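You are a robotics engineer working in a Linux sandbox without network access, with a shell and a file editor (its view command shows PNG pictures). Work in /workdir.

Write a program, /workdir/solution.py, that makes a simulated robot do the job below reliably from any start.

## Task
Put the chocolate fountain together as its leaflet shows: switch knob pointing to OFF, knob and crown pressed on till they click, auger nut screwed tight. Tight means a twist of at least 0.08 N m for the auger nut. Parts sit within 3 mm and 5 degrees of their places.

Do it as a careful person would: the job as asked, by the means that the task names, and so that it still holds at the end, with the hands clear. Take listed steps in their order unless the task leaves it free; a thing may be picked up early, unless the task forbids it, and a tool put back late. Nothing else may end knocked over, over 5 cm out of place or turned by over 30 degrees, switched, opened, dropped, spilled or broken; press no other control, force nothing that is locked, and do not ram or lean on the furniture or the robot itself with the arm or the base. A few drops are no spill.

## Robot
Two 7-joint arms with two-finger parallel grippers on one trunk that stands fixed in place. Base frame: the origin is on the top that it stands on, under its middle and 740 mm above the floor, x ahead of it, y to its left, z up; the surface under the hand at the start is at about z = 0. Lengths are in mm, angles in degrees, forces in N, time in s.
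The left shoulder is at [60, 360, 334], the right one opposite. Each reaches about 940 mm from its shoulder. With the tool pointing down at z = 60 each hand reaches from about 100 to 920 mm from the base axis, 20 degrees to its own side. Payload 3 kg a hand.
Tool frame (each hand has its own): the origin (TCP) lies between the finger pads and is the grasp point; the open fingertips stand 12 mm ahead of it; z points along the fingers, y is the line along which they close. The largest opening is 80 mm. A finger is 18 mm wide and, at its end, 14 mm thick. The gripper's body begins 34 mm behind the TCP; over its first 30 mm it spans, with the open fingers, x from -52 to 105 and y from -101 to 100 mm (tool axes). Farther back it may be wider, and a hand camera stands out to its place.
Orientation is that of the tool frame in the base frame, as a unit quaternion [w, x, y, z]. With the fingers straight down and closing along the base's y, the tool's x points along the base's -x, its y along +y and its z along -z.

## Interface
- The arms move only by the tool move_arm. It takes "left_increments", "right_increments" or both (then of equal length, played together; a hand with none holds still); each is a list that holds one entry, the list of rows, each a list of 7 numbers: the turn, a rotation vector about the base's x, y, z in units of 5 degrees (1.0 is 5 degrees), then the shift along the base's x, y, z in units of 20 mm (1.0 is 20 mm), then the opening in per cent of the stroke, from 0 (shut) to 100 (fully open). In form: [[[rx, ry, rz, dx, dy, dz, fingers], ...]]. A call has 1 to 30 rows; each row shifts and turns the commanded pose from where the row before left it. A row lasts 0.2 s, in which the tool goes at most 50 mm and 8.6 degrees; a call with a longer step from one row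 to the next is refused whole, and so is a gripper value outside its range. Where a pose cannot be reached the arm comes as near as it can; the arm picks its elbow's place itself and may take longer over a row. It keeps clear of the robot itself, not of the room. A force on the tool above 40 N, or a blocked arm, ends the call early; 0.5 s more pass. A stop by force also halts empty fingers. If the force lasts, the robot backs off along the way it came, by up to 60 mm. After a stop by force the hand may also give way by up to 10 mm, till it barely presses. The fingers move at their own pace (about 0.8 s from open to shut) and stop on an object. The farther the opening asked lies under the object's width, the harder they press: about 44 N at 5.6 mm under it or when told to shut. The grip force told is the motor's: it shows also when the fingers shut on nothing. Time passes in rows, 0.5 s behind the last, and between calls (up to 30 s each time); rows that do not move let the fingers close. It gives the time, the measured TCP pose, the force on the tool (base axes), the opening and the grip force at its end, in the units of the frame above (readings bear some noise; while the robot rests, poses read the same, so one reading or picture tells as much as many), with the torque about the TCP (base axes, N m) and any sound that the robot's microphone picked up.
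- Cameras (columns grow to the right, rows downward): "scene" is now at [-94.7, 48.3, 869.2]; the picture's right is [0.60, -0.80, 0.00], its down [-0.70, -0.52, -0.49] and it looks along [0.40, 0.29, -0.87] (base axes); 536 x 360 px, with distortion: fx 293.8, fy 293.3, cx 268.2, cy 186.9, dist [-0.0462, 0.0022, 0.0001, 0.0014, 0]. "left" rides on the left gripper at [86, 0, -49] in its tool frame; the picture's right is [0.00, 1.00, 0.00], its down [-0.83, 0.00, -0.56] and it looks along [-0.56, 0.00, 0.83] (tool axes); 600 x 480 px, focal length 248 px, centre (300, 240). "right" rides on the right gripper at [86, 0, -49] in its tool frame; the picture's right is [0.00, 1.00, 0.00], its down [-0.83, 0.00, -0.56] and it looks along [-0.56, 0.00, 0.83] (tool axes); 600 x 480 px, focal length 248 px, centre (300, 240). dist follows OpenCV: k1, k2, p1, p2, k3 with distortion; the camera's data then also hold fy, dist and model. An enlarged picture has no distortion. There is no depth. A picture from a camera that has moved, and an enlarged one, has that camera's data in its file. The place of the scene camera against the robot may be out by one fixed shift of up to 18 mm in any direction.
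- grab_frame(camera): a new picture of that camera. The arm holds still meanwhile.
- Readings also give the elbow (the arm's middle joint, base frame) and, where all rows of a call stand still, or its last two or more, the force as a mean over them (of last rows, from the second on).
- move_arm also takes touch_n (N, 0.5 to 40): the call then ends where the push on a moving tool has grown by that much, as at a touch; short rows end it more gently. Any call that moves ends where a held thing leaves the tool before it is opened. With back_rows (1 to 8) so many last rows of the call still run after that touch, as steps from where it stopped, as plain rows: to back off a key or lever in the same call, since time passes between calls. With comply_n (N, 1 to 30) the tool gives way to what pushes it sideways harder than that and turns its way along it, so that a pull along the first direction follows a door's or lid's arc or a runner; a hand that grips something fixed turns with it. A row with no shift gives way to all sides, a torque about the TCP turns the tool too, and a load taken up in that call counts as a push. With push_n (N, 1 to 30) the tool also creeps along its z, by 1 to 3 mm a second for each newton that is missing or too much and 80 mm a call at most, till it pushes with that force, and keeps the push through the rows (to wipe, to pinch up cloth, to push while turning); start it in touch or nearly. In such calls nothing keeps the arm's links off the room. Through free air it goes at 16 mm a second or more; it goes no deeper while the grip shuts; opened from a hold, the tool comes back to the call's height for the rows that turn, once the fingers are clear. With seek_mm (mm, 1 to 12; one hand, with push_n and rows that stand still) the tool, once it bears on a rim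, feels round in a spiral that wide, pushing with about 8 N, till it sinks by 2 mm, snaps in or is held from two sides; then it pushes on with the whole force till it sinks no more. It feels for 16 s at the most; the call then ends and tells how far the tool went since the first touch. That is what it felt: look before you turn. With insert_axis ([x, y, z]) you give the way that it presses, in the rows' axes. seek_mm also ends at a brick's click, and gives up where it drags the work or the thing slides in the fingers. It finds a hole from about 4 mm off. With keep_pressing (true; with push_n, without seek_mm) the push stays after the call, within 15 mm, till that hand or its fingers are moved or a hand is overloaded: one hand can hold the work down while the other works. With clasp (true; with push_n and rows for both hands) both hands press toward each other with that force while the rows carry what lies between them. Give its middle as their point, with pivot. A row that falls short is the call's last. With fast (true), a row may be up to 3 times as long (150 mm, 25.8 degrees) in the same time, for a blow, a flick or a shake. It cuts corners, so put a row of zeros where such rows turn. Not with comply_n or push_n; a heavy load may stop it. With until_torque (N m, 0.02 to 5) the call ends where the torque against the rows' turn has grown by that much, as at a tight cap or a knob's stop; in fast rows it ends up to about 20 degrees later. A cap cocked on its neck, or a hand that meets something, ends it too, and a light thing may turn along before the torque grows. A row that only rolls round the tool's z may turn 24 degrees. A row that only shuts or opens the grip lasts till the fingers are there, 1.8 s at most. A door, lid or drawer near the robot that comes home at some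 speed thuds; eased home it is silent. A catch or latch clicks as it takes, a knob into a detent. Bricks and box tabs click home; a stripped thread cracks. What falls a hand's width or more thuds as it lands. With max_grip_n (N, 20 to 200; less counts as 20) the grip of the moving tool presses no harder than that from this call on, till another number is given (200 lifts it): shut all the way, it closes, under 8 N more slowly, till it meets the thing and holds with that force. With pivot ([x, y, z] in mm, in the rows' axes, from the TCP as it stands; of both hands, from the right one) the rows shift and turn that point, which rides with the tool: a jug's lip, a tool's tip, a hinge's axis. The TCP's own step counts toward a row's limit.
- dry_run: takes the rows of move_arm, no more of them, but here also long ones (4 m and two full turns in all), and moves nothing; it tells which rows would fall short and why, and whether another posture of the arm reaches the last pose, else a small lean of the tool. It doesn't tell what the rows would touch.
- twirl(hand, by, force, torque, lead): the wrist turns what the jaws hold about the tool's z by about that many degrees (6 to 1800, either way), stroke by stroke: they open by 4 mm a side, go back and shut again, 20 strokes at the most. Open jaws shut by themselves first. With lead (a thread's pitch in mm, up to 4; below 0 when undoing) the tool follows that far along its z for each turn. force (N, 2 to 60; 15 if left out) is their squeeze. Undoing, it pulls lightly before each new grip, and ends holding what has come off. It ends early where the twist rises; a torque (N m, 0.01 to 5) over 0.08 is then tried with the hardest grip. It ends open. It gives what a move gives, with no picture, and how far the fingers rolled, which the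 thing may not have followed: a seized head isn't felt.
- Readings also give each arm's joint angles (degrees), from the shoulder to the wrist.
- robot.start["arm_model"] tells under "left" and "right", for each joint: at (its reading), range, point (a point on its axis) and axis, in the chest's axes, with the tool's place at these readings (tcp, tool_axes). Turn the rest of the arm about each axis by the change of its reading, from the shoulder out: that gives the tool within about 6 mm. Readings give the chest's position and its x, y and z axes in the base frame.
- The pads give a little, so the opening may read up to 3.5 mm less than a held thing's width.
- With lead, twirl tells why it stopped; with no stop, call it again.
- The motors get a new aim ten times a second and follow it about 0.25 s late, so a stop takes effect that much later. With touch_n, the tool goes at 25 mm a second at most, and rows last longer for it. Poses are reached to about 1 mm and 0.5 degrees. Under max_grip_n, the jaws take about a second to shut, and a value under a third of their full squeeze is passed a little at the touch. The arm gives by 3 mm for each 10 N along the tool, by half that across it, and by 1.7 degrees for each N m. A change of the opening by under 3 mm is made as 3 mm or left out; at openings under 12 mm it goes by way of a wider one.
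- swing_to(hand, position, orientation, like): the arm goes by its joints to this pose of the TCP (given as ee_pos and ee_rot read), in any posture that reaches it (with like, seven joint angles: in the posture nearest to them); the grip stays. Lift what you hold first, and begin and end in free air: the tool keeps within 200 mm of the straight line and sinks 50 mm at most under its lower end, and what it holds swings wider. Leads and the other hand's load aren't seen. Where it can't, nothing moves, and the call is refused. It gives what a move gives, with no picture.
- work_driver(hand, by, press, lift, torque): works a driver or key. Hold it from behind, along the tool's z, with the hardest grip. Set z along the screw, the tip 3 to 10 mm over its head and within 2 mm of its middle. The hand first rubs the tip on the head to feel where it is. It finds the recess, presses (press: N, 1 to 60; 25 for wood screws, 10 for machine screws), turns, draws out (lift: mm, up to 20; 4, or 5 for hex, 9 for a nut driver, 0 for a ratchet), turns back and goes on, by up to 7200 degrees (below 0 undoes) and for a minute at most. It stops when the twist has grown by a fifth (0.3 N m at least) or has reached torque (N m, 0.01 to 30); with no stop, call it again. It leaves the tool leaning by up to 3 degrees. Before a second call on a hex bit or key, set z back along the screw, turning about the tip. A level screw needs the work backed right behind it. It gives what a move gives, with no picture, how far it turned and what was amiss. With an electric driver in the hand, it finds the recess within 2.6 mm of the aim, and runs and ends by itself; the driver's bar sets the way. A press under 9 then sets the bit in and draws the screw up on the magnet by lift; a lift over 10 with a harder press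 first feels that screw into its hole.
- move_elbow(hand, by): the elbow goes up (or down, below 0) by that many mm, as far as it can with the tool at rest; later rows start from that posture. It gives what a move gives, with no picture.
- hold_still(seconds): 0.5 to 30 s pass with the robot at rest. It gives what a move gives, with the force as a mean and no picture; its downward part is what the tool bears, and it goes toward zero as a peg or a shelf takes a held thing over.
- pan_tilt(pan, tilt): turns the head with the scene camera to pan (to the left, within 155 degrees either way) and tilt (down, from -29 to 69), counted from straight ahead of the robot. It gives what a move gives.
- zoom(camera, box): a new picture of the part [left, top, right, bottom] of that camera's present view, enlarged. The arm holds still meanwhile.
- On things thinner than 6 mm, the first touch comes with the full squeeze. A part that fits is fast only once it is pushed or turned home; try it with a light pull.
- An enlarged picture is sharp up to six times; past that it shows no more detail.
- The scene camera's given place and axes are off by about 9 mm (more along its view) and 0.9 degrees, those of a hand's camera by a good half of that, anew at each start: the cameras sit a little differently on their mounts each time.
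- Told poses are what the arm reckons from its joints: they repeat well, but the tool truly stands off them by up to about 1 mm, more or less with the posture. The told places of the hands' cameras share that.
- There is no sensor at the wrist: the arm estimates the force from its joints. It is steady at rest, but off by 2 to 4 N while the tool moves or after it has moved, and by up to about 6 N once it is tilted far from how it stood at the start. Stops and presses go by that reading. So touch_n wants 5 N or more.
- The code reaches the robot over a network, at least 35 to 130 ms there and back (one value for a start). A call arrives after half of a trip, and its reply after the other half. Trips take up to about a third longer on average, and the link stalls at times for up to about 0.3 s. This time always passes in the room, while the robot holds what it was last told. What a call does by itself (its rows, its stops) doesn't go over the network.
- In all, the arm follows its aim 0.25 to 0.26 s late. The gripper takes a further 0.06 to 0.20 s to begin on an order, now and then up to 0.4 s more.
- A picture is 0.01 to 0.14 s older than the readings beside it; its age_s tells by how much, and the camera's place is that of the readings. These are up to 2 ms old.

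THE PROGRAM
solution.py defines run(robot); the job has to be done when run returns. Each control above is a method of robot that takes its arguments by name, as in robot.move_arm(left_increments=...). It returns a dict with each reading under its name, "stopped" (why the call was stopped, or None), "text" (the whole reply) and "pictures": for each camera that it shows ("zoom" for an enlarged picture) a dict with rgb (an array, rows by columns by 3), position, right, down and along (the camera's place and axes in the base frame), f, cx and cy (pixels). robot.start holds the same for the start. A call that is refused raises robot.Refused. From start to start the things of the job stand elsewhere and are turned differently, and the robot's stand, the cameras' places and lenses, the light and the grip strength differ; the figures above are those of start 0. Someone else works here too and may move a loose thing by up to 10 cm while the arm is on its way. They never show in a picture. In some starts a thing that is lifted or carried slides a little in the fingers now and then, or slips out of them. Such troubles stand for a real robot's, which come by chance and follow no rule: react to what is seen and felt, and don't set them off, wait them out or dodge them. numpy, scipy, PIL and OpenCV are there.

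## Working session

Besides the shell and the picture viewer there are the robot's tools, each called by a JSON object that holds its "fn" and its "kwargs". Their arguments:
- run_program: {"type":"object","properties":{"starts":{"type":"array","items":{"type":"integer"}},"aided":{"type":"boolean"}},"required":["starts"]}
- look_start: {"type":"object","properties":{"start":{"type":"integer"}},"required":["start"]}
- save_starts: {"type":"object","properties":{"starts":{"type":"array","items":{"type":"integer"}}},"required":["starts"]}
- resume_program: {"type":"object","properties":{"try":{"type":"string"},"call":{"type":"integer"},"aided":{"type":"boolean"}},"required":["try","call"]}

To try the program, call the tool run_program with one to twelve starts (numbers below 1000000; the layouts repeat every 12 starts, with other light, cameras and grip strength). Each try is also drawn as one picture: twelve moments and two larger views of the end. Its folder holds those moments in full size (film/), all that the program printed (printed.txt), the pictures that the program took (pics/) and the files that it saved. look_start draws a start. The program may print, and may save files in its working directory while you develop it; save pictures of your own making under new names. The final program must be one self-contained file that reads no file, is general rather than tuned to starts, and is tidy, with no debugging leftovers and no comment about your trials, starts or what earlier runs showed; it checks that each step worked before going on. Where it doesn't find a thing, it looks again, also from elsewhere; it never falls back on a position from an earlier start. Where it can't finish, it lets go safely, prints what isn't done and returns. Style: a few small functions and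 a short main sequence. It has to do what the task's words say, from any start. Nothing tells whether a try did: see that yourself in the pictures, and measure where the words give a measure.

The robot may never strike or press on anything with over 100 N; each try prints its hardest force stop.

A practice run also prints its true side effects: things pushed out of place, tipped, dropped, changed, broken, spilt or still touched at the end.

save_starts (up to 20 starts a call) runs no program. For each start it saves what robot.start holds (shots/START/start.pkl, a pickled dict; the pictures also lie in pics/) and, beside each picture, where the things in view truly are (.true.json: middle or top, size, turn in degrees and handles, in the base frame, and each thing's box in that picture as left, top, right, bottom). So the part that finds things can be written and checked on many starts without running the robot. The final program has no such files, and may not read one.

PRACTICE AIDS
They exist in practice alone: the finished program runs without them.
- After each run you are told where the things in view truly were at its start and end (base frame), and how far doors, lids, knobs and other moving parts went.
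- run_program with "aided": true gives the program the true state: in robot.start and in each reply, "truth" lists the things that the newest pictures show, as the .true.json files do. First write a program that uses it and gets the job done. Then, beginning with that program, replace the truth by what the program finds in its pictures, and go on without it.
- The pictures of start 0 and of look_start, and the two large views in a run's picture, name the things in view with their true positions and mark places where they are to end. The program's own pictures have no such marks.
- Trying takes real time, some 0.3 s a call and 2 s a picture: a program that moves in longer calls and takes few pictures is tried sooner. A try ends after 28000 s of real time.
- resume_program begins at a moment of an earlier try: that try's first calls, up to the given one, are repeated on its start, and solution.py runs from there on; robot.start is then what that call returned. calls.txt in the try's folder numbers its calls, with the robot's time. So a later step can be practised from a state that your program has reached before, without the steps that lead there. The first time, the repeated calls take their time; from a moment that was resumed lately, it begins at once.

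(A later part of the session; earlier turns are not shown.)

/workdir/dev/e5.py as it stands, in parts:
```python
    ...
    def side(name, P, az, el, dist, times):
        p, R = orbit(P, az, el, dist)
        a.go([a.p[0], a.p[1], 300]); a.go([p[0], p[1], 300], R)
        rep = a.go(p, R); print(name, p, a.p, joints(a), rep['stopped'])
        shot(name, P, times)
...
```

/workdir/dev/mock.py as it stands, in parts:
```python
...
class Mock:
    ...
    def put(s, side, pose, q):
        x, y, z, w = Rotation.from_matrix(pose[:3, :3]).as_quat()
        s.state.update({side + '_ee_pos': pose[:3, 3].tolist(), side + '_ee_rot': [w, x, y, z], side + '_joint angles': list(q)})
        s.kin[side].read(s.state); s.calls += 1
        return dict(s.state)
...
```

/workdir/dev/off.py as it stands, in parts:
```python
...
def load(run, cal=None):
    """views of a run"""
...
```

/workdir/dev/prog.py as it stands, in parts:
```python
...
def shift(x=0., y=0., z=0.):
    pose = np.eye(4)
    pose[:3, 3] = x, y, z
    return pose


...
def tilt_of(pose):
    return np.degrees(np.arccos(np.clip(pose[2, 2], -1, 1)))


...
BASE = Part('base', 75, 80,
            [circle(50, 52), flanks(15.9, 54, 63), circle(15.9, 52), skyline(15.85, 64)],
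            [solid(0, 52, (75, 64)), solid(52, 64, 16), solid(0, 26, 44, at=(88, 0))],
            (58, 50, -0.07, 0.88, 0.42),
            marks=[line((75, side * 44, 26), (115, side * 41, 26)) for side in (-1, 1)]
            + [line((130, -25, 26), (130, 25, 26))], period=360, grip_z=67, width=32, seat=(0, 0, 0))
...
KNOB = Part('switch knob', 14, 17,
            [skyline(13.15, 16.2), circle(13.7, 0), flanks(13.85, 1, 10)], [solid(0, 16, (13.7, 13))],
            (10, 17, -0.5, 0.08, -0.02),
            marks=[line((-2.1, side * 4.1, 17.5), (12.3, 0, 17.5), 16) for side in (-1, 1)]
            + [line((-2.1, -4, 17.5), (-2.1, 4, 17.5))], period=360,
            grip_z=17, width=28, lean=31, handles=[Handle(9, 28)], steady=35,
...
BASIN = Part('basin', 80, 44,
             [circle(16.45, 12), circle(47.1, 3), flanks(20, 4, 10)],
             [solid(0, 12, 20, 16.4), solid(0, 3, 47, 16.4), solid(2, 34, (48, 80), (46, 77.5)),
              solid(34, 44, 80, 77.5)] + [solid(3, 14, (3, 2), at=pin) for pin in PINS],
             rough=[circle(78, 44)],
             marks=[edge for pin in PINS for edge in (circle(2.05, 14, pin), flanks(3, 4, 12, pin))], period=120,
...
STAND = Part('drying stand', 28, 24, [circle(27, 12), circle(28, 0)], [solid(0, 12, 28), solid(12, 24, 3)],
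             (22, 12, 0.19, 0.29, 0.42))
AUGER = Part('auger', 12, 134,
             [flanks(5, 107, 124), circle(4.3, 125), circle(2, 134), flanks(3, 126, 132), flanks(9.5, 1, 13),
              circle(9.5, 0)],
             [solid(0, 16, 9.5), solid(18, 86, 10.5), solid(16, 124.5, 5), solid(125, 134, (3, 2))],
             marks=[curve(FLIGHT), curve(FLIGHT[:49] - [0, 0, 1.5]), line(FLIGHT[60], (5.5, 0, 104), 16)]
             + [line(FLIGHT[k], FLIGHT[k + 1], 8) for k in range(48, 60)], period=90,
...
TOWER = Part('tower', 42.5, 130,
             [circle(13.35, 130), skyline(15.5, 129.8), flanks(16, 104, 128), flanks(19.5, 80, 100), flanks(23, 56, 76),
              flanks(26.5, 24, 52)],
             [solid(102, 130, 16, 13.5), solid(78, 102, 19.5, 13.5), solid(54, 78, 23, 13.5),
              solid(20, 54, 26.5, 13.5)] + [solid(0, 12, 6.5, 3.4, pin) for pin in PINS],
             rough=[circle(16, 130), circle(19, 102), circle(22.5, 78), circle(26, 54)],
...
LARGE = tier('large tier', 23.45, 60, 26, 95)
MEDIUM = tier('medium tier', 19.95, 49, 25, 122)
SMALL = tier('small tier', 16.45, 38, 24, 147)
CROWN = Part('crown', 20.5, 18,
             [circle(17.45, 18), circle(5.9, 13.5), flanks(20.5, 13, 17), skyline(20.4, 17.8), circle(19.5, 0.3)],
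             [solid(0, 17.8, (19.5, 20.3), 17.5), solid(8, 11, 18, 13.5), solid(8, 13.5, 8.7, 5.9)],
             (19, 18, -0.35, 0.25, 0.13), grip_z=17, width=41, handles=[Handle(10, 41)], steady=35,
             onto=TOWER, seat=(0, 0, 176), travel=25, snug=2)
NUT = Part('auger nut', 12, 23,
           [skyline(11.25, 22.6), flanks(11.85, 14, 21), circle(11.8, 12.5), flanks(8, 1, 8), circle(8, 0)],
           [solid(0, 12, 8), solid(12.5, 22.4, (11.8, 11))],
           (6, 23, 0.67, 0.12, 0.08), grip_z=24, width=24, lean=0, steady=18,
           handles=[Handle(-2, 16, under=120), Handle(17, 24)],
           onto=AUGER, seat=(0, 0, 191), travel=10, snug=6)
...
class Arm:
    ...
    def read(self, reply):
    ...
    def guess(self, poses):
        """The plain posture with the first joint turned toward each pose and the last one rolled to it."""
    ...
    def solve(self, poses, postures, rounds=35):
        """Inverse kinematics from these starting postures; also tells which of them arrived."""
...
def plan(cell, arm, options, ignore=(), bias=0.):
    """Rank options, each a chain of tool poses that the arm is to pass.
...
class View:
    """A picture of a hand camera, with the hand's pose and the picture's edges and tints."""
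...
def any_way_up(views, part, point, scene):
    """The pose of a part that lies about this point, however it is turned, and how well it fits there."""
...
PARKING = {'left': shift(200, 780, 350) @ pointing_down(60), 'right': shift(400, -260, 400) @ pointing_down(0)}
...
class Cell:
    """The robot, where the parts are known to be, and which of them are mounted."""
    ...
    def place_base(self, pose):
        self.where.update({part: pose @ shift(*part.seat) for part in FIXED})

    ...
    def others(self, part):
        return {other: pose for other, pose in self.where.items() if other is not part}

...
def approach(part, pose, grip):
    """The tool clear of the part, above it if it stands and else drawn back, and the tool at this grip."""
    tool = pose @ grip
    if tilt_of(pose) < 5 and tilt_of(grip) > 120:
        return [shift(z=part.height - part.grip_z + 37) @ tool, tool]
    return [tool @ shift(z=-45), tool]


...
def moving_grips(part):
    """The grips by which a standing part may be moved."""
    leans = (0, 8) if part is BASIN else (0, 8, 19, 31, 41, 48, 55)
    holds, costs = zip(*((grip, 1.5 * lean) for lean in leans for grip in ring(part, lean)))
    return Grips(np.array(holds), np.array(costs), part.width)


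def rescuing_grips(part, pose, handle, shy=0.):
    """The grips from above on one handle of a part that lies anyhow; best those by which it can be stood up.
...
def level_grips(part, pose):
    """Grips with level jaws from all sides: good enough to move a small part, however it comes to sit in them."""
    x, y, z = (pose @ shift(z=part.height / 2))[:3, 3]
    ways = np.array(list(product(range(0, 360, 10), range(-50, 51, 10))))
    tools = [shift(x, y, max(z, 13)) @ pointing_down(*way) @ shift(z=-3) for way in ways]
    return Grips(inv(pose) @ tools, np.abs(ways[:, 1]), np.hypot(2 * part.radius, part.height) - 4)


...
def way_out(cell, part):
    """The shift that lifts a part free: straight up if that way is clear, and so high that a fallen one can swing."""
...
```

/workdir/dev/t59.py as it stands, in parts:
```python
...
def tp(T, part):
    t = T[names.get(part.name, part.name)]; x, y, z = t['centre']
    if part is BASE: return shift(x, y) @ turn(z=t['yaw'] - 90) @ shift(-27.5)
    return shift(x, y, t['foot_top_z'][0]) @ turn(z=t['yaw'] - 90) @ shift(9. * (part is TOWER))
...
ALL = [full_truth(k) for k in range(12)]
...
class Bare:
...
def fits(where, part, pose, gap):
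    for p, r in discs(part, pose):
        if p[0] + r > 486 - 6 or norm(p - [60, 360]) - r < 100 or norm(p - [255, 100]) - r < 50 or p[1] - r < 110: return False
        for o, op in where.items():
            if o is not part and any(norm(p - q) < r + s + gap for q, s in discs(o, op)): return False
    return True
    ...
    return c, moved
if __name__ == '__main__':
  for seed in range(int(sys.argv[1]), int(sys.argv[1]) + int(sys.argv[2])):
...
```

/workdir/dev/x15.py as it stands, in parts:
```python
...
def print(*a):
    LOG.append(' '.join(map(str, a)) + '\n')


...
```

```bash
cd /workdir && cat src/4_vision.py; cat dev/mock.py; sed -n 1,30p dev/t31.py; cat runs/068_start201/pics/089_zoom.json | head -c 900
```

```text
# ---------------------------------------------------------------- seeing

def camera_pose(picture):
    pose = shift(*picture['position'])
    pose[:3, :3] = Rotation.from_matrix(np.c_[picture['right'], picture['down'], picture['along']]).as_matrix()
    return pose


def sample(image, pixels, how=cv2.INTER_LINEAR):
    pixels = pixels.astype(np.float32)
    return np.concatenate([cv2.remap(image, block[..., 0], block[..., 1], how)
                           for block in np.array_split(pixels, len(pixels) // 30000 + 1)])


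class View:
    """A picture of a hand camera, with the hand's pose and the picture's edges and tints."""

    def __init__(self, arm, picture):
        self.told = camera_pose(picture)
        self.camera, self.tool, self.gap = self.told @ arm.correction, self.told @ inv(arm.mount), arm.gap
        self.focal, self.centre = picture['f'], np.array([picture['cx'], picture['cy']]) - 0.5
        self.image = cv2.GaussianBlur(np.sqrt(picture['rgb'].astype(np.float32) * 255), (0, 0), 0.8)
        dx, dy = (cv2.Sobel(self.image, -1, *order) / 8 for order in ((1, 0), (0, 1)))
        self.noise = np.sqrt(np.median((dx * dx + dy * dy).sum(2)))
        weak, strong = 13 + 32 * self.noise, 16 + 48 * self.noise
        thin = cv2.Canny(np.int16(28 * dx), np.int16(28 * dy), weak, strong, L2gradient=True)
        across = np.arctan2(2 * (dx * dy).sum(2), (dx * dx - dy * dy).sum(2))
        self.distances = np.array([cv2.distanceTransform(np.uint8(thin * np.cos(across - angle) < 190), cv2.DIST_L2, 3)
                                   for angle in np.arange(12) * np.pi / 6])       # to the next edge of each direction
        tints = np.log(self.image + 1) @ np.float32([[2 / 3, 2, 1], [2 / 3, -2, 1], [2 / 3, 0, -2]])
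        self.tints = tints - np.median(tints[:len(tints) // 2], (0, 1))            # lighter, redder, yellower

    def project(self, points):
        local = apply(inv(self.camera), points)
        return self.centre + self.focal * local[..., :2] / np.maximum(local[..., 2:], 1)

    def normals(self, points, tangents):
        along = self.project(points + 0.1 * tangents) - self.project(points)
        return along[..., ::-1] * [1, -1] / (norm(along, axis=-1, keepdims=True) + 1e-9)

    def inside(self, pixels):
        return np.all((pixels > 4) & (pixels < np.array(self.image.shape[1::-1]) - 5), -1)

    def behind_hand(self, rays):
        x, y, z = np.moveaxis(apply(inv(self.tool), rays), -1, 0)
        x, y = np.abs(x), np.abs(y) - self.gap / 2
        return ((x < 11) & (y > -1) & (y < 16) & (z < 13.5) | (x < 13) & (y > 3) & (y < 29) & (z < -5)
                | (x < 25) & (z < -32)).any(-1)

    def outline(self, part, pose, edges, scene):
        """The points and tangents of these edges that the camera can see, in the part's frame."""
        eye = self.camera[:3, 3]
        points, tangents = map(np.concatenate, zip(*(edge((inv(pose) @ self.camera)[:3, 3]) for edge in edges)))
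        placed = apply(pose, points)
        rays = placed[:, None] + np.geomspace(0.003, 0.9, 150)[:, None] * (eye - placed)[:, None]
        hidden = self.behind_hand(rays) | ~self.inside(self.project(placed))
        for other, other_pose in {**scene, part: pose}.items():
            x, y, z = np.moveaxis(apply(inv(other_pose), rays), 2, 0)
            grow = -0.3 if other is part else 0.3
            for at_x, at_y, low, high, out0, out1, in0, in1 in other.solids:
                radius, share = np.hypot(x - at_x, y - at_y), (z - low) / (high - low)
                hidden |= ((z > low + 0.2) & (z < high - 0.2) & (radius < out0 + share * (out1 - out0) + grow)
                           & (radius > (in0 + share * (in1 - in0) - grow if in0 else -1))).any(1)
        return points[~hidden], tangents[~hidden]

    def near(self, poses, points, tangents, tolerance):
        """For each pose and each point of an outline, whether an edge runs along it within about so many pixels."""
        poses = np.float32(inv(self.camera) @ poses)[:, :3]
        x, y, z = np.moveaxis(poses @ np.float32(np.c_[points, np.ones(len(points))].T), 1, 0)
        u, v, w = np.moveaxis(poses[..., :3] @ np.float32(tangents.T), 1, 0)
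        direction = np.rint(np.arctan2(v * z - y * w, u * z - x * w) * np.float32(12 / np.pi) + 6).astype(int) % 12
        column, row = (np.rint(middle + self.focal * side / np.maximum(z, 1)).astype(int).clip(0, size - 1)
                       for side, middle, size in zip((x, y), self.centre.tolist(), self.image.shape[1::-1]))
        return 1 / (1 + (self.distances[direction, row, column] / tolerance) ** 2)

    def off_tint(self, spots, radius, z, *tint):
        """For each spot, how far the colours on a ring around it are from this tint."""
        pixels = self.project(spots[:, None] + np.c_[*polar(radius, np.arange(0, 360, 30)), np.full(12, z)])
        return np.where(self.inside(pixels), norm((sample(self.tints, pixels) - tint) * [0.35, 1.2, 1.2], axis=2), 1)

    def gauge(self, pose, points, tangents, reach):
        """Find the strongest edge across each point of an outline; returns how far off them it lies, by its pose."""
        placed = apply(pose, points)
        pixels, normals = self.project(placed), self.normals(placed, tangents @ pose[:3, :3].T)
        unit = max(1, 0.2 * self.focal / norm(placed - self.camera[:3, 3], axis=1).mean())      # a pixel, or 0.2 mm
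        steps = np.arange(-reach * unit - 1, reach * unit + 1.1, 0.5)
        profile = sample(self.image, pixels[:, None] + steps[:, None] * normals[:, None], cv2.INTER_CUBIC)
        slope = norm(profile[:, 2:] - profile[:, :-2], axis=2)
        peaks = np.where((slope[:, 1:-1] >= slope[:, :-2]) & (slope[:, 1:-1] >= slope[:, 2:]), slope[:, 1:-1], 0)
        best, each = (peaks * (1 - 0.5 * np.abs(steps[2:-2]) / reach / unit)).argmax(1), np.arange(len(points))
        before, peak, after = (slope[each, best + k] for k in range(3))
        offset = steps[2:-2][best] + np.clip(0.25 * (before - after) / (before - 2 * peak + after - 1e-6), -0.5, 0.5)
        seen = peaks[each, best] > 0.8 + 2 * self.noise
        return lambda pose: np.where(
            seen, (np.sum((self.project(apply(pose, points)) - pixels) * normals, 1) - offset) / unit, 9)


def look(arm, part=None, pose=None, margin=0.):
    """Take a picture: the whole view, or enlarged to the part's edges with a margin in mm."""
    if part is None:
        return View(arm, arm.robot.grab_frame(camera=arm.side)['pictures'][arm.side])
    lens = arm.robot.start['pictures'][arm.side]
    size = np.array(lens['rgb'].shape[1::-1]) / 2
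    relative = inv(arm.pose @ arm.mount @ arm.correction) @ pose
    local = apply(relative, np.concatenate([edge(inv(relative)[:3, 3])[0] for edge in [*part.edges, *part.marks]]))
    local[:, 2] = np.maximum(local[:, 2], 10)
    low, high = ((size + lens['f'] * (local[:, :2] + side * margin) / local[:, 2:]).clip(0, 2 * size)
                 for side in (-1, 1))
    low, high = low.min(0), high.max(0)
    half = size * np.clip(((high - low) / size).max() / 2, 1 / 6, 1)
    middle = np.clip((low + high) / 2, half, 2 * size - half)
    box = np.r_[middle - half, middle + half].round().astype(int).tolist()
    return View(arm, arm.robot.zoom(camera=arm.side, box=box)['pictures']['zoom'])


def outlines(views, part, pose, edges, scene):
    """The views that show some of these edges, each with the points and tangents that it shows."""
    shown = [(view, *view.outline(part, pose, edges, scene)) for view in views]
    return [each for each in shown if len(each[1]) >= 8]


def search(views, part, pose, edges, ranges, scene, pivot=np.eye(4)):
    """Coarse-to-fine search within these ranges (shifts and turns at the pivot): the best pose and its score."""
    def moved(steps):
        return pose @ pivot @ nudges(steps * ranges) @ inv(pivot)

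    def slopes_in(view, points, tangents):
        placed = apply(pose, points)
        motion = view.project(apply(moved(np.eye(6) / 100), points)) - view.project(placed)
        return np.sum(100 * motion * view.normals(placed, tangents @ pose[:3, :3].T), 2)

    shown = [(view, *(values[::len(values) * len(views) // 200 + 1] for values in outline))
             for view, *outline in outlines(views, part, pose, edges, scene)]
    if not shown:
        return pose, -1.
    slopes, rng = np.hstack([slopes_in(*each) for each in shown]), np.random.default_rng(0)
    stiffness, count = slopes @ slopes.T / slopes.shape[1], 20 * 2 ** np.count_nonzero(ranges)
    steps = rng.uniform(-1, 1, (4 * count, 1, 6)) * rng.uniform(0, 1, (4 * count, 1, 1)) ** 0.4
    tolerances = np.geomspace(1.5 + np.trace(stiffness) ** 0.5 / 12, 1.5, 7)
    for survivors, tolerance in zip((160, 80, 40, 20, 10, 5, 1), tolerances):
        poses = moved(steps.reshape(-1, 6))
        scores = np.hstack([view.near(poses, *outline, tolerance) for view, *outline in shown]).mean(1)
        scores = scores.reshape(steps.shape[:2]) - 0.02 * ((steps * np.sign(ranges)) ** 2).sum(2)
        best = np.argsort(-scores.max(1))[:survivors]
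        parents = steps[best, scores[best].argmax(1)]
        spread = inv(stiffness / (0.6 * tolerance) ** 2 + 12 * np.eye(6))
        steps = rng.multivariate_normal(np.zeros(6), spread, (len(best), 2 * count // len(best) + 1))
        steps[:, 0] = 0
        steps = np.clip(parents[:, None] + steps, -1.3, 1.3)
    return moved(parents[0]), scores.max()


def adjust(views, part, pose, edges, leeway, scene, pivot=np.eye(4)):
    """Least-squares fit of a pose to the pictures' edges; also tells what share of the outline lies on them.

    The leeway tells how far each shift and turn at the pivot may plausibly go.
    """
    def moved(values):
        return pose @ pivot @ nudges(values * leeway) @ inv(pivot)

    def misfits(values):
        return np.concatenate([gauge(moved(values)) for gauge in gauges])

    values = np.zeros(6)
    for reach in (4, 2.5):
        now = moved(values)
        gauges = [view.gauge(now, *outline, reach) for view, *outline in outlines(views, part, now, edges, scene)]
        if not gauges:
            return pose, 0.
        values = least_squares(lambda v: np.r_[misfits(v), v], values, loss='cauchy', f_scale=reach / 3).x
    return moved(values), np.mean(1 / (1 + (misfits(values) / 1.5) ** 4))


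def fit(views, part, pose, ranges, leeway, scene, pivot=np.eye(4)):
    """Where the part is in these views, within these ranges of `pose`; the last range is for its own turn."""
    slight = 0 < ranges[5] < 10
    edges = [*part.edges, *part.marks] if slight else part.edges
    pose = search(views, part, pose, [*edges, *part.rough], [*ranges[:5], ranges[5] * slight], scene, pivot)[0]
    pose, share = adjust(views, part, pose, edges, [*leeway[:5], 0], scene, pivot)
    if part.marks and ranges[5]:
        span = min(ranges[5], 30)
        pose = max((search(views, part, pose @ turn(z=angle), part.marks, [0, 0, 0, 0, 0, span], scene)
                    for angle in range(span - ranges[5], ranges[5], 2 * span)), key=lambda found: found[1])[0]
        pose, share = adjust(views, part, pose, [*part.edges, *part.marks], [*leeway[:5], 3], scene, pivot)
    return pose, share


def doubt(part, pose, scene):
    """How unlikely a pose is, as the part would float there or be sunk in the table or in other things."""
    middle = shift(z=part.height / 2)
    core = apply(pose @ middle, 0.9 * apply(inv(middle), part.rims))
    gaps, height = gaps_to(scene, core), min(apply(pose, part.rims)[:, 2].min(), off_leaflets(core).min() + 8)
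    sunk, afloat, buried = -height - 3, min(height, gaps.min(), 20) - 10, np.mean(gaps == 0) - 0.15
    return np.maximum(0, [sunk / 50, afloat / 50, buried]).sum() + tilt_of(pose) / 3000


def any_way_up(views, part, point, scene):
    """The pose of a part that lies about this point, however it is turned, and how well it fits there."""
    def refine(pose, ranges):
        pose = fit(views, part, pose, ranges, [2] * 5, scene, middle)[0]
        edges = [*part.edges, *part.rough, *(part.marks if ranges[5] else ())]
        counts = [len(view.outline(part, pose, edges, scene)[0]) for view in views]
        shares = [adjust([view], part, pose, edges, [1] * 6, scene, middle)[1] for view in views]
        return np.dot(counts, shares) / max(sum(counts), 40) - doubt(part, pose, scene), pose

    middle, reach = shift(z=part.height / 2), 8 + 0.6 * part.size
    found = []
    for tilt, count in (0, 1), (40, 6), (90, 10), (140, 6), (180, 1):
        for heading in np.arange(count) * 360 / count:
            pose = shift(*point) @ turn(z=heading) @ turn(y=tilt) @ inv(middle)
            pose = search(views, part, pose, [*part.edges, *part.rough], [reach] * 3 + [25, 25, 0], {}, middle)[0]
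            found.append(refine(pose, [reach / 4] * 3 + [8, 8, 0]))
    found = [refine(pose, [2, 2, 2, 2, 2, 180]) for _, pose in sorted(found, key=lambda each: each[0])[-4:]]
    return max(found, key=lambda each: each[0])[::-1]


def scan(views, part, spots):
    """How much each spot looks like the part standing there, in each view."""
    scores = np.zeros((len(views), len(spots)))
    for view, score in zip(views, scores):
        eye = view.camera[:3, 3]
        penalty = np.median(view.off_tint(spots, *part.skin), 1) if part.skin else np.zeros(len(spots))
        likely = penalty < 0.3
        if likely.any():
            away = (eye - spots[likely])[:, :2]
            poses = nudges(np.c_[spots[likely], 0 * away, np.degrees(np.arctan2(away[:, 1], away[:, 0]))])
            typical = shift(eye[0] + 60, eye[1] + 60, spots[0, 2]) @ turn(z=225)
            points, tangents = view.outline(part, typical, [*part.edges, *part.rough], {})
            some = np.linspace(0, len(points) - 1, 70).round().astype(int)
            score[likely] = view.near(poses, points[some], tangents[some], 2.2).mean(1) - penalty[likely]
    return scores
import pickle, json, glob, sys, time, numpy as np
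sys.path.insert(0, '/workdir/dev')
import prog as P
from scipy.spatial.transform import Rotation
np.set_printoptions(precision=1, suppress=True, linewidth=170)
class Mock:
    class Refused(Exception): pass
    def __init__(s, k):
        s.start = pickle.load(open(f'/workdir/shots/{k}/start.pkl', 'rb'))
        s.state = dict(s.start); s.kin = {side: P.Arm(s, side) for side in ('left', 'right')}; s.calls = 0; s.verbose = True
    def put(s, side, pose, q):
        x, y, z, w = Rotation.from_matrix(pose[:3, :3]).as_quat()
        s.state.update({side + '_ee_pos': pose[:3, 3].tolist(), side + '_ee_rot': [w, x, y, z], side + '_joint angles': list(q)})
        s.kin[side].read(s.state); s.calls += 1
        return dict(s.state)
    def swing_to(s, hand, position, orientation, like):
        pose = P.shift(*position); w, x, y, z = orientation; pose[:3, :3] = Rotation.from_quat([x, y, z, w]).as_matrix()
        if s.verbose: print('  swing', hand, np.array(position), np.array(like))
        return s.put(hand, pose, like)
    def play(s, kw):
        side = 'left' if 'left_increments' in kw else 'right'; a = s.kin[side]; pose, q, ok = a.pose.copy(), a.joints[None], True
        for r in kw[side + '_increments'][0]:
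            pose[:3, :3] = P.turn(*np.array(r[:3]) * 5)[:3, :3] @ pose[:3, :3]; pose[:3, 3] += np.array(r[3:6]) * 20
            q = q.copy(); q[0, 2] *= 0.97
            q, arr = a.solve(pose[None], q, 10); ok &= bool(arr[0])
        return side, pose, q[0], ok
    def dry_run(s, **kw): return {'text': 'in reach' if s.play(kw)[3] else 'short'}
    def move_arm(s, **kw): return s.put(*s.play(kw)[:3])
def truth(k):
    T = {}
    for f in glob.glob(f'/workdir/shots/{k}/pics/*.true.json'):
        for t in json.load(open(f))['things']: T[t['name']] = t
    return T
BY = {p.name: p for p in vars(P).values() if isinstance(p, P.Part)}
def restore(path, k=0):
    st = pickle.load(open(path, 'rb')); r = Mock(k); r.start = st['start']; r.state = dict(r.start)
    r.kin = {side: P.Arm(r, side) for side in ('left', 'right')}
    c = P.Cell(r)
    for a in (c.left, c.right):
        vars(a).update(st['arms'][a.side]); a.part = BY.get(a.part); r.put(a.side, a.pose, a.joints)
    c.where = {BY[k]: v for k, v in st['where'].items()}; c.mounted = [BY[k] for k in st['mounted']]
    for v in st['views']:
        view = P.View.__new__(P.View); vars(view).update({k: (x.astype(np.float32) if getattr(x, 'ndim', 0) == 3 else x) for k, x in v.items()}); c.views.append(view)
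    return r, c
def why(cell, arm, q, ignore=()):
    upper, lower = arm.balls(q[None]); x, y, z, radius = np.moveaxis(lower[0], 1, 0); out = {}
    foot, slope = P.LEAFLETS[0], np.radians(P.LEAFLETS[1])
    G = {'leaf': np.maximum((foot - x) * np.sin(slope) + z * np.cos(slope), z - 280), 'neigh': np.maximum(y - P.NEIGHBOUR[0], z - P.NEIGHBOUR[1]),
         'table': np.where(np.arange(len(z)) < len(P.HAND) + 6, z - 4, np.inf)}
    posts = [('trunk', 0, 0, 900, 60)] + [(f'ped{i}', *arm.points[0, :2], *step) for i, step in enumerate(P.PEDESTAL)]
    posts += [(f'{part.name}{i}', *P.apply(pose, np.array([[at_x, at_y, top]]))[0], max(radii[:2]))
              for part, pose in cell.where.items() if part not in ignore for i, (at_x, at_y, _, top, *radii) in enumerate(part.solids)]
    for n, px, py, top, size in posts: G[n] = np.hypot(np.maximum(np.hypot(x - px, y - py) - size, 0), np.maximum(z - top, 0))
    res = [(round(float((g - radius).min()), 1), n, int((g - radius).argmin()) - 6) for n, g in G.items()]
    other = cell.left if arm is cell.right else cell.right
    res += [(round(float(P.ball_gaps(lower[:, 4:], upper[:, :4])[0]), 1), 'own', 0),
            (round(float(P.ball_gaps(np.concatenate([upper, lower], 1), np.concatenate(other.balls(other.joints[None]), 1))[0]), 1), 'other', 0)]
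    return sorted(res)[:3]
# planner-only recovery scenarios: python3 t31.py SEED0 N [part-substring] [class]
from mock import *
from prog import *
import prog, os
LOG = []
prog.examine = lambda *a, **k: None
prog.check_hold = lambda *a: None
def fingers(s, o, **k):
    s.gap = s.opening - 13 if o == 0 else o; s.opening = o
Arm.fingers = fingers
_reach, _route = prog.reach, prog.route
def route(cell, arm, goal):
    way = _route(cell, arm, goal)
    if way is None: LOG.append('noroute')
    elif not arm.can_move(*arm.links(way)[0]): LOG.append('short')
    return way
def reach(cell, arm, options, *a, **k):
    i = _reach(cell, arm, options, *a, **k); LOG.append(f'{arm.side[0] * (arm.side == "right")}{180 - tilt_of(arm.pose):.0f}'); return i
prog.reach, prog.route = reach, route
LYING = {TOWER: 98, AUGER: 90, NUT: 97, KNOB: 90, CROWN: 90}
def settle(part, pose):
    t = tilt_of(pose)
    if t < 80 and t <= part.steady + 1: return upright(pose, 0)
    return pose
def find(cell, arm, part):
    LOG.append(f'[down t{tilt_of(cell.where[part]):.0f}]'); cell.where[part] = settle(part, cell.where[part]); arm.opening = 80; _reach(cell, arm, [[LOOKOUTS[2]]])
prog.find = find
_grasp = prog.grasp
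def grasp(cell, arm, part, grips, lift=None):
    _grasp(cell, arm, part, grips, lift); LOG.append(f'(w{grips.width:.0f} rel{tilt_of(turn(x=180) @ arm.held):.0f})')
{"position": [236.3, 318.2, 242.9], "right": [0.502, -0.4461, -0.7409], "down": [-0.2379, -0.8949, 0.3776], "along": [-0.8316, -0.0134, -0.5553], "f": 1486.6, "cx": -840.0, "cy": 480.0, "age_s": 0.046}
```

```bash
cd /workdir/dev && cat > t66.py <<'E'
from t59 import *
from PIL import Image
def view(arm, run, name):
    d = json.load(open(f'/workdir/runs/{run}/pics/{name}.json')); d['rgb'] = np.array(Image.open(f'/workdir/runs/{run}/pics/{name}.png').convert('RGB'))
    return View(arm, d)
def cell9():
    r = Mock(0); r.verbose = False; r.state['stopped'] = None; c = Cell(r); c.views = [Bare()]
    c.where = {p: tp(ALL[9], p) for p in (BASE, BASIN, LARGE, MEDIUM, SMALL, TOWER, AUGER, CROWN, KNOB, NUT)}
    c.place_base(c.where[BASE]); c.where[STAND] = c.where[AUGER] @ shift(z=-12)
    for arm in c.left, c.right:
        q = arm.solve(PARKING[arm.side][None], arm.guess(PARKING[arm.side][None]))[0][0]; arm.read(r.put(arm.side, PARKING[arm.side], q)); arm.aim = arm.pose
    return c
def can_pick(c, part):
    pose = c.where[part]; lift = way_out(c, part)
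    choices = [moving_grips(part)] if tilt_of(pose) < 30 else []
    choices += [rescuing_grips(part, pose, h, s) for s in (0, 4) for h in part.handles] + ([level_grips(part, pose)] if part in (KNOB, CROWN, NUT) else [])
    for arm in c.left, c.right:
        for i, g in enumerate(choices):
            arm.opening = g.width + 12
            ch = [approach(part, pose, h) for h in g.holds]
            res = plan(c, arm, [[a, b, lift @ b] for a, b in ch], [part])
            if res: arm.opening = 80; return f'{arm.side[0]}{i}:{len(res):<3d}'
        arm.opening = 80
    return '  --  '
if __name__ == '__main__':
    c = cell9(); print(c.left.points[0], c.right.points[0])
    for names_ in (['089_zoom', '094_zoom'], ['122_zoom']):
        vs = [view(c.left, '068_start201', n) for n in names_]
        pose, share = any_way_up(vs, KNOB, np.array([150, 275, 9.]), c.others(KNOB))
        print(names_, pose[:3, 3], tilt_of(pose), share)
    print('      ', *[f'{x:6d}' for x in range(100, 200, 12)])
    for y in range(220, 330, 12):
        row = []
        for x in range(100, 200, 12):
            p = shift(x, y)
            if not fits(c.where, KNOB, p, 5): row.append('      '); continue
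            c.where[KNOB] = p; row.append(can_pick(c, KNOB))
        print(f'{y:6d}', *row, flush=True)
E
export OMP_NUM_THREADS=1 OPENBLAS_NUM_THREADS=1; time python3 t66.py
```

```text
[ 60.  359.9 333.9] [  60.  -360.1  333.9]
['089_zoom', '094_zoom'] [144.9 275.    6.6] 3.122677095253762 0.6087348373396428
['122_zoom'] [143.5 275.5   1.8] 1.1806198348205648 0.8809435529975399
          100    112    124    136    148    160    172    184    196
   220 l0:13  l0:21  l0:28  l0:33  l0:38  l0:42  l0:47  l0:53  l0:52 
   232 l0:13  l0:16  l0:19  l0:23  l0:33  l0:41  l0:46  l0:49  l0:47 
   244 l0:3   l0:17  l0:23  l0:27  l0:30  l0:39  l0:46  l0:51  l0:56 
   256        l0:4   l0:7   l0:21  l0:27  l0:29  l0:38  l0:38  l0:17 
   268                      l0:7   l0:22  l0:27  l0:28               
   280                             l0:7   l0:19  l0:1                
   292                                    l0:4                       
   304                                      --                       
   316                                                               
   328                                                               
real	0m57.012s
user	0m56.564s
sys	0m0.263s
```

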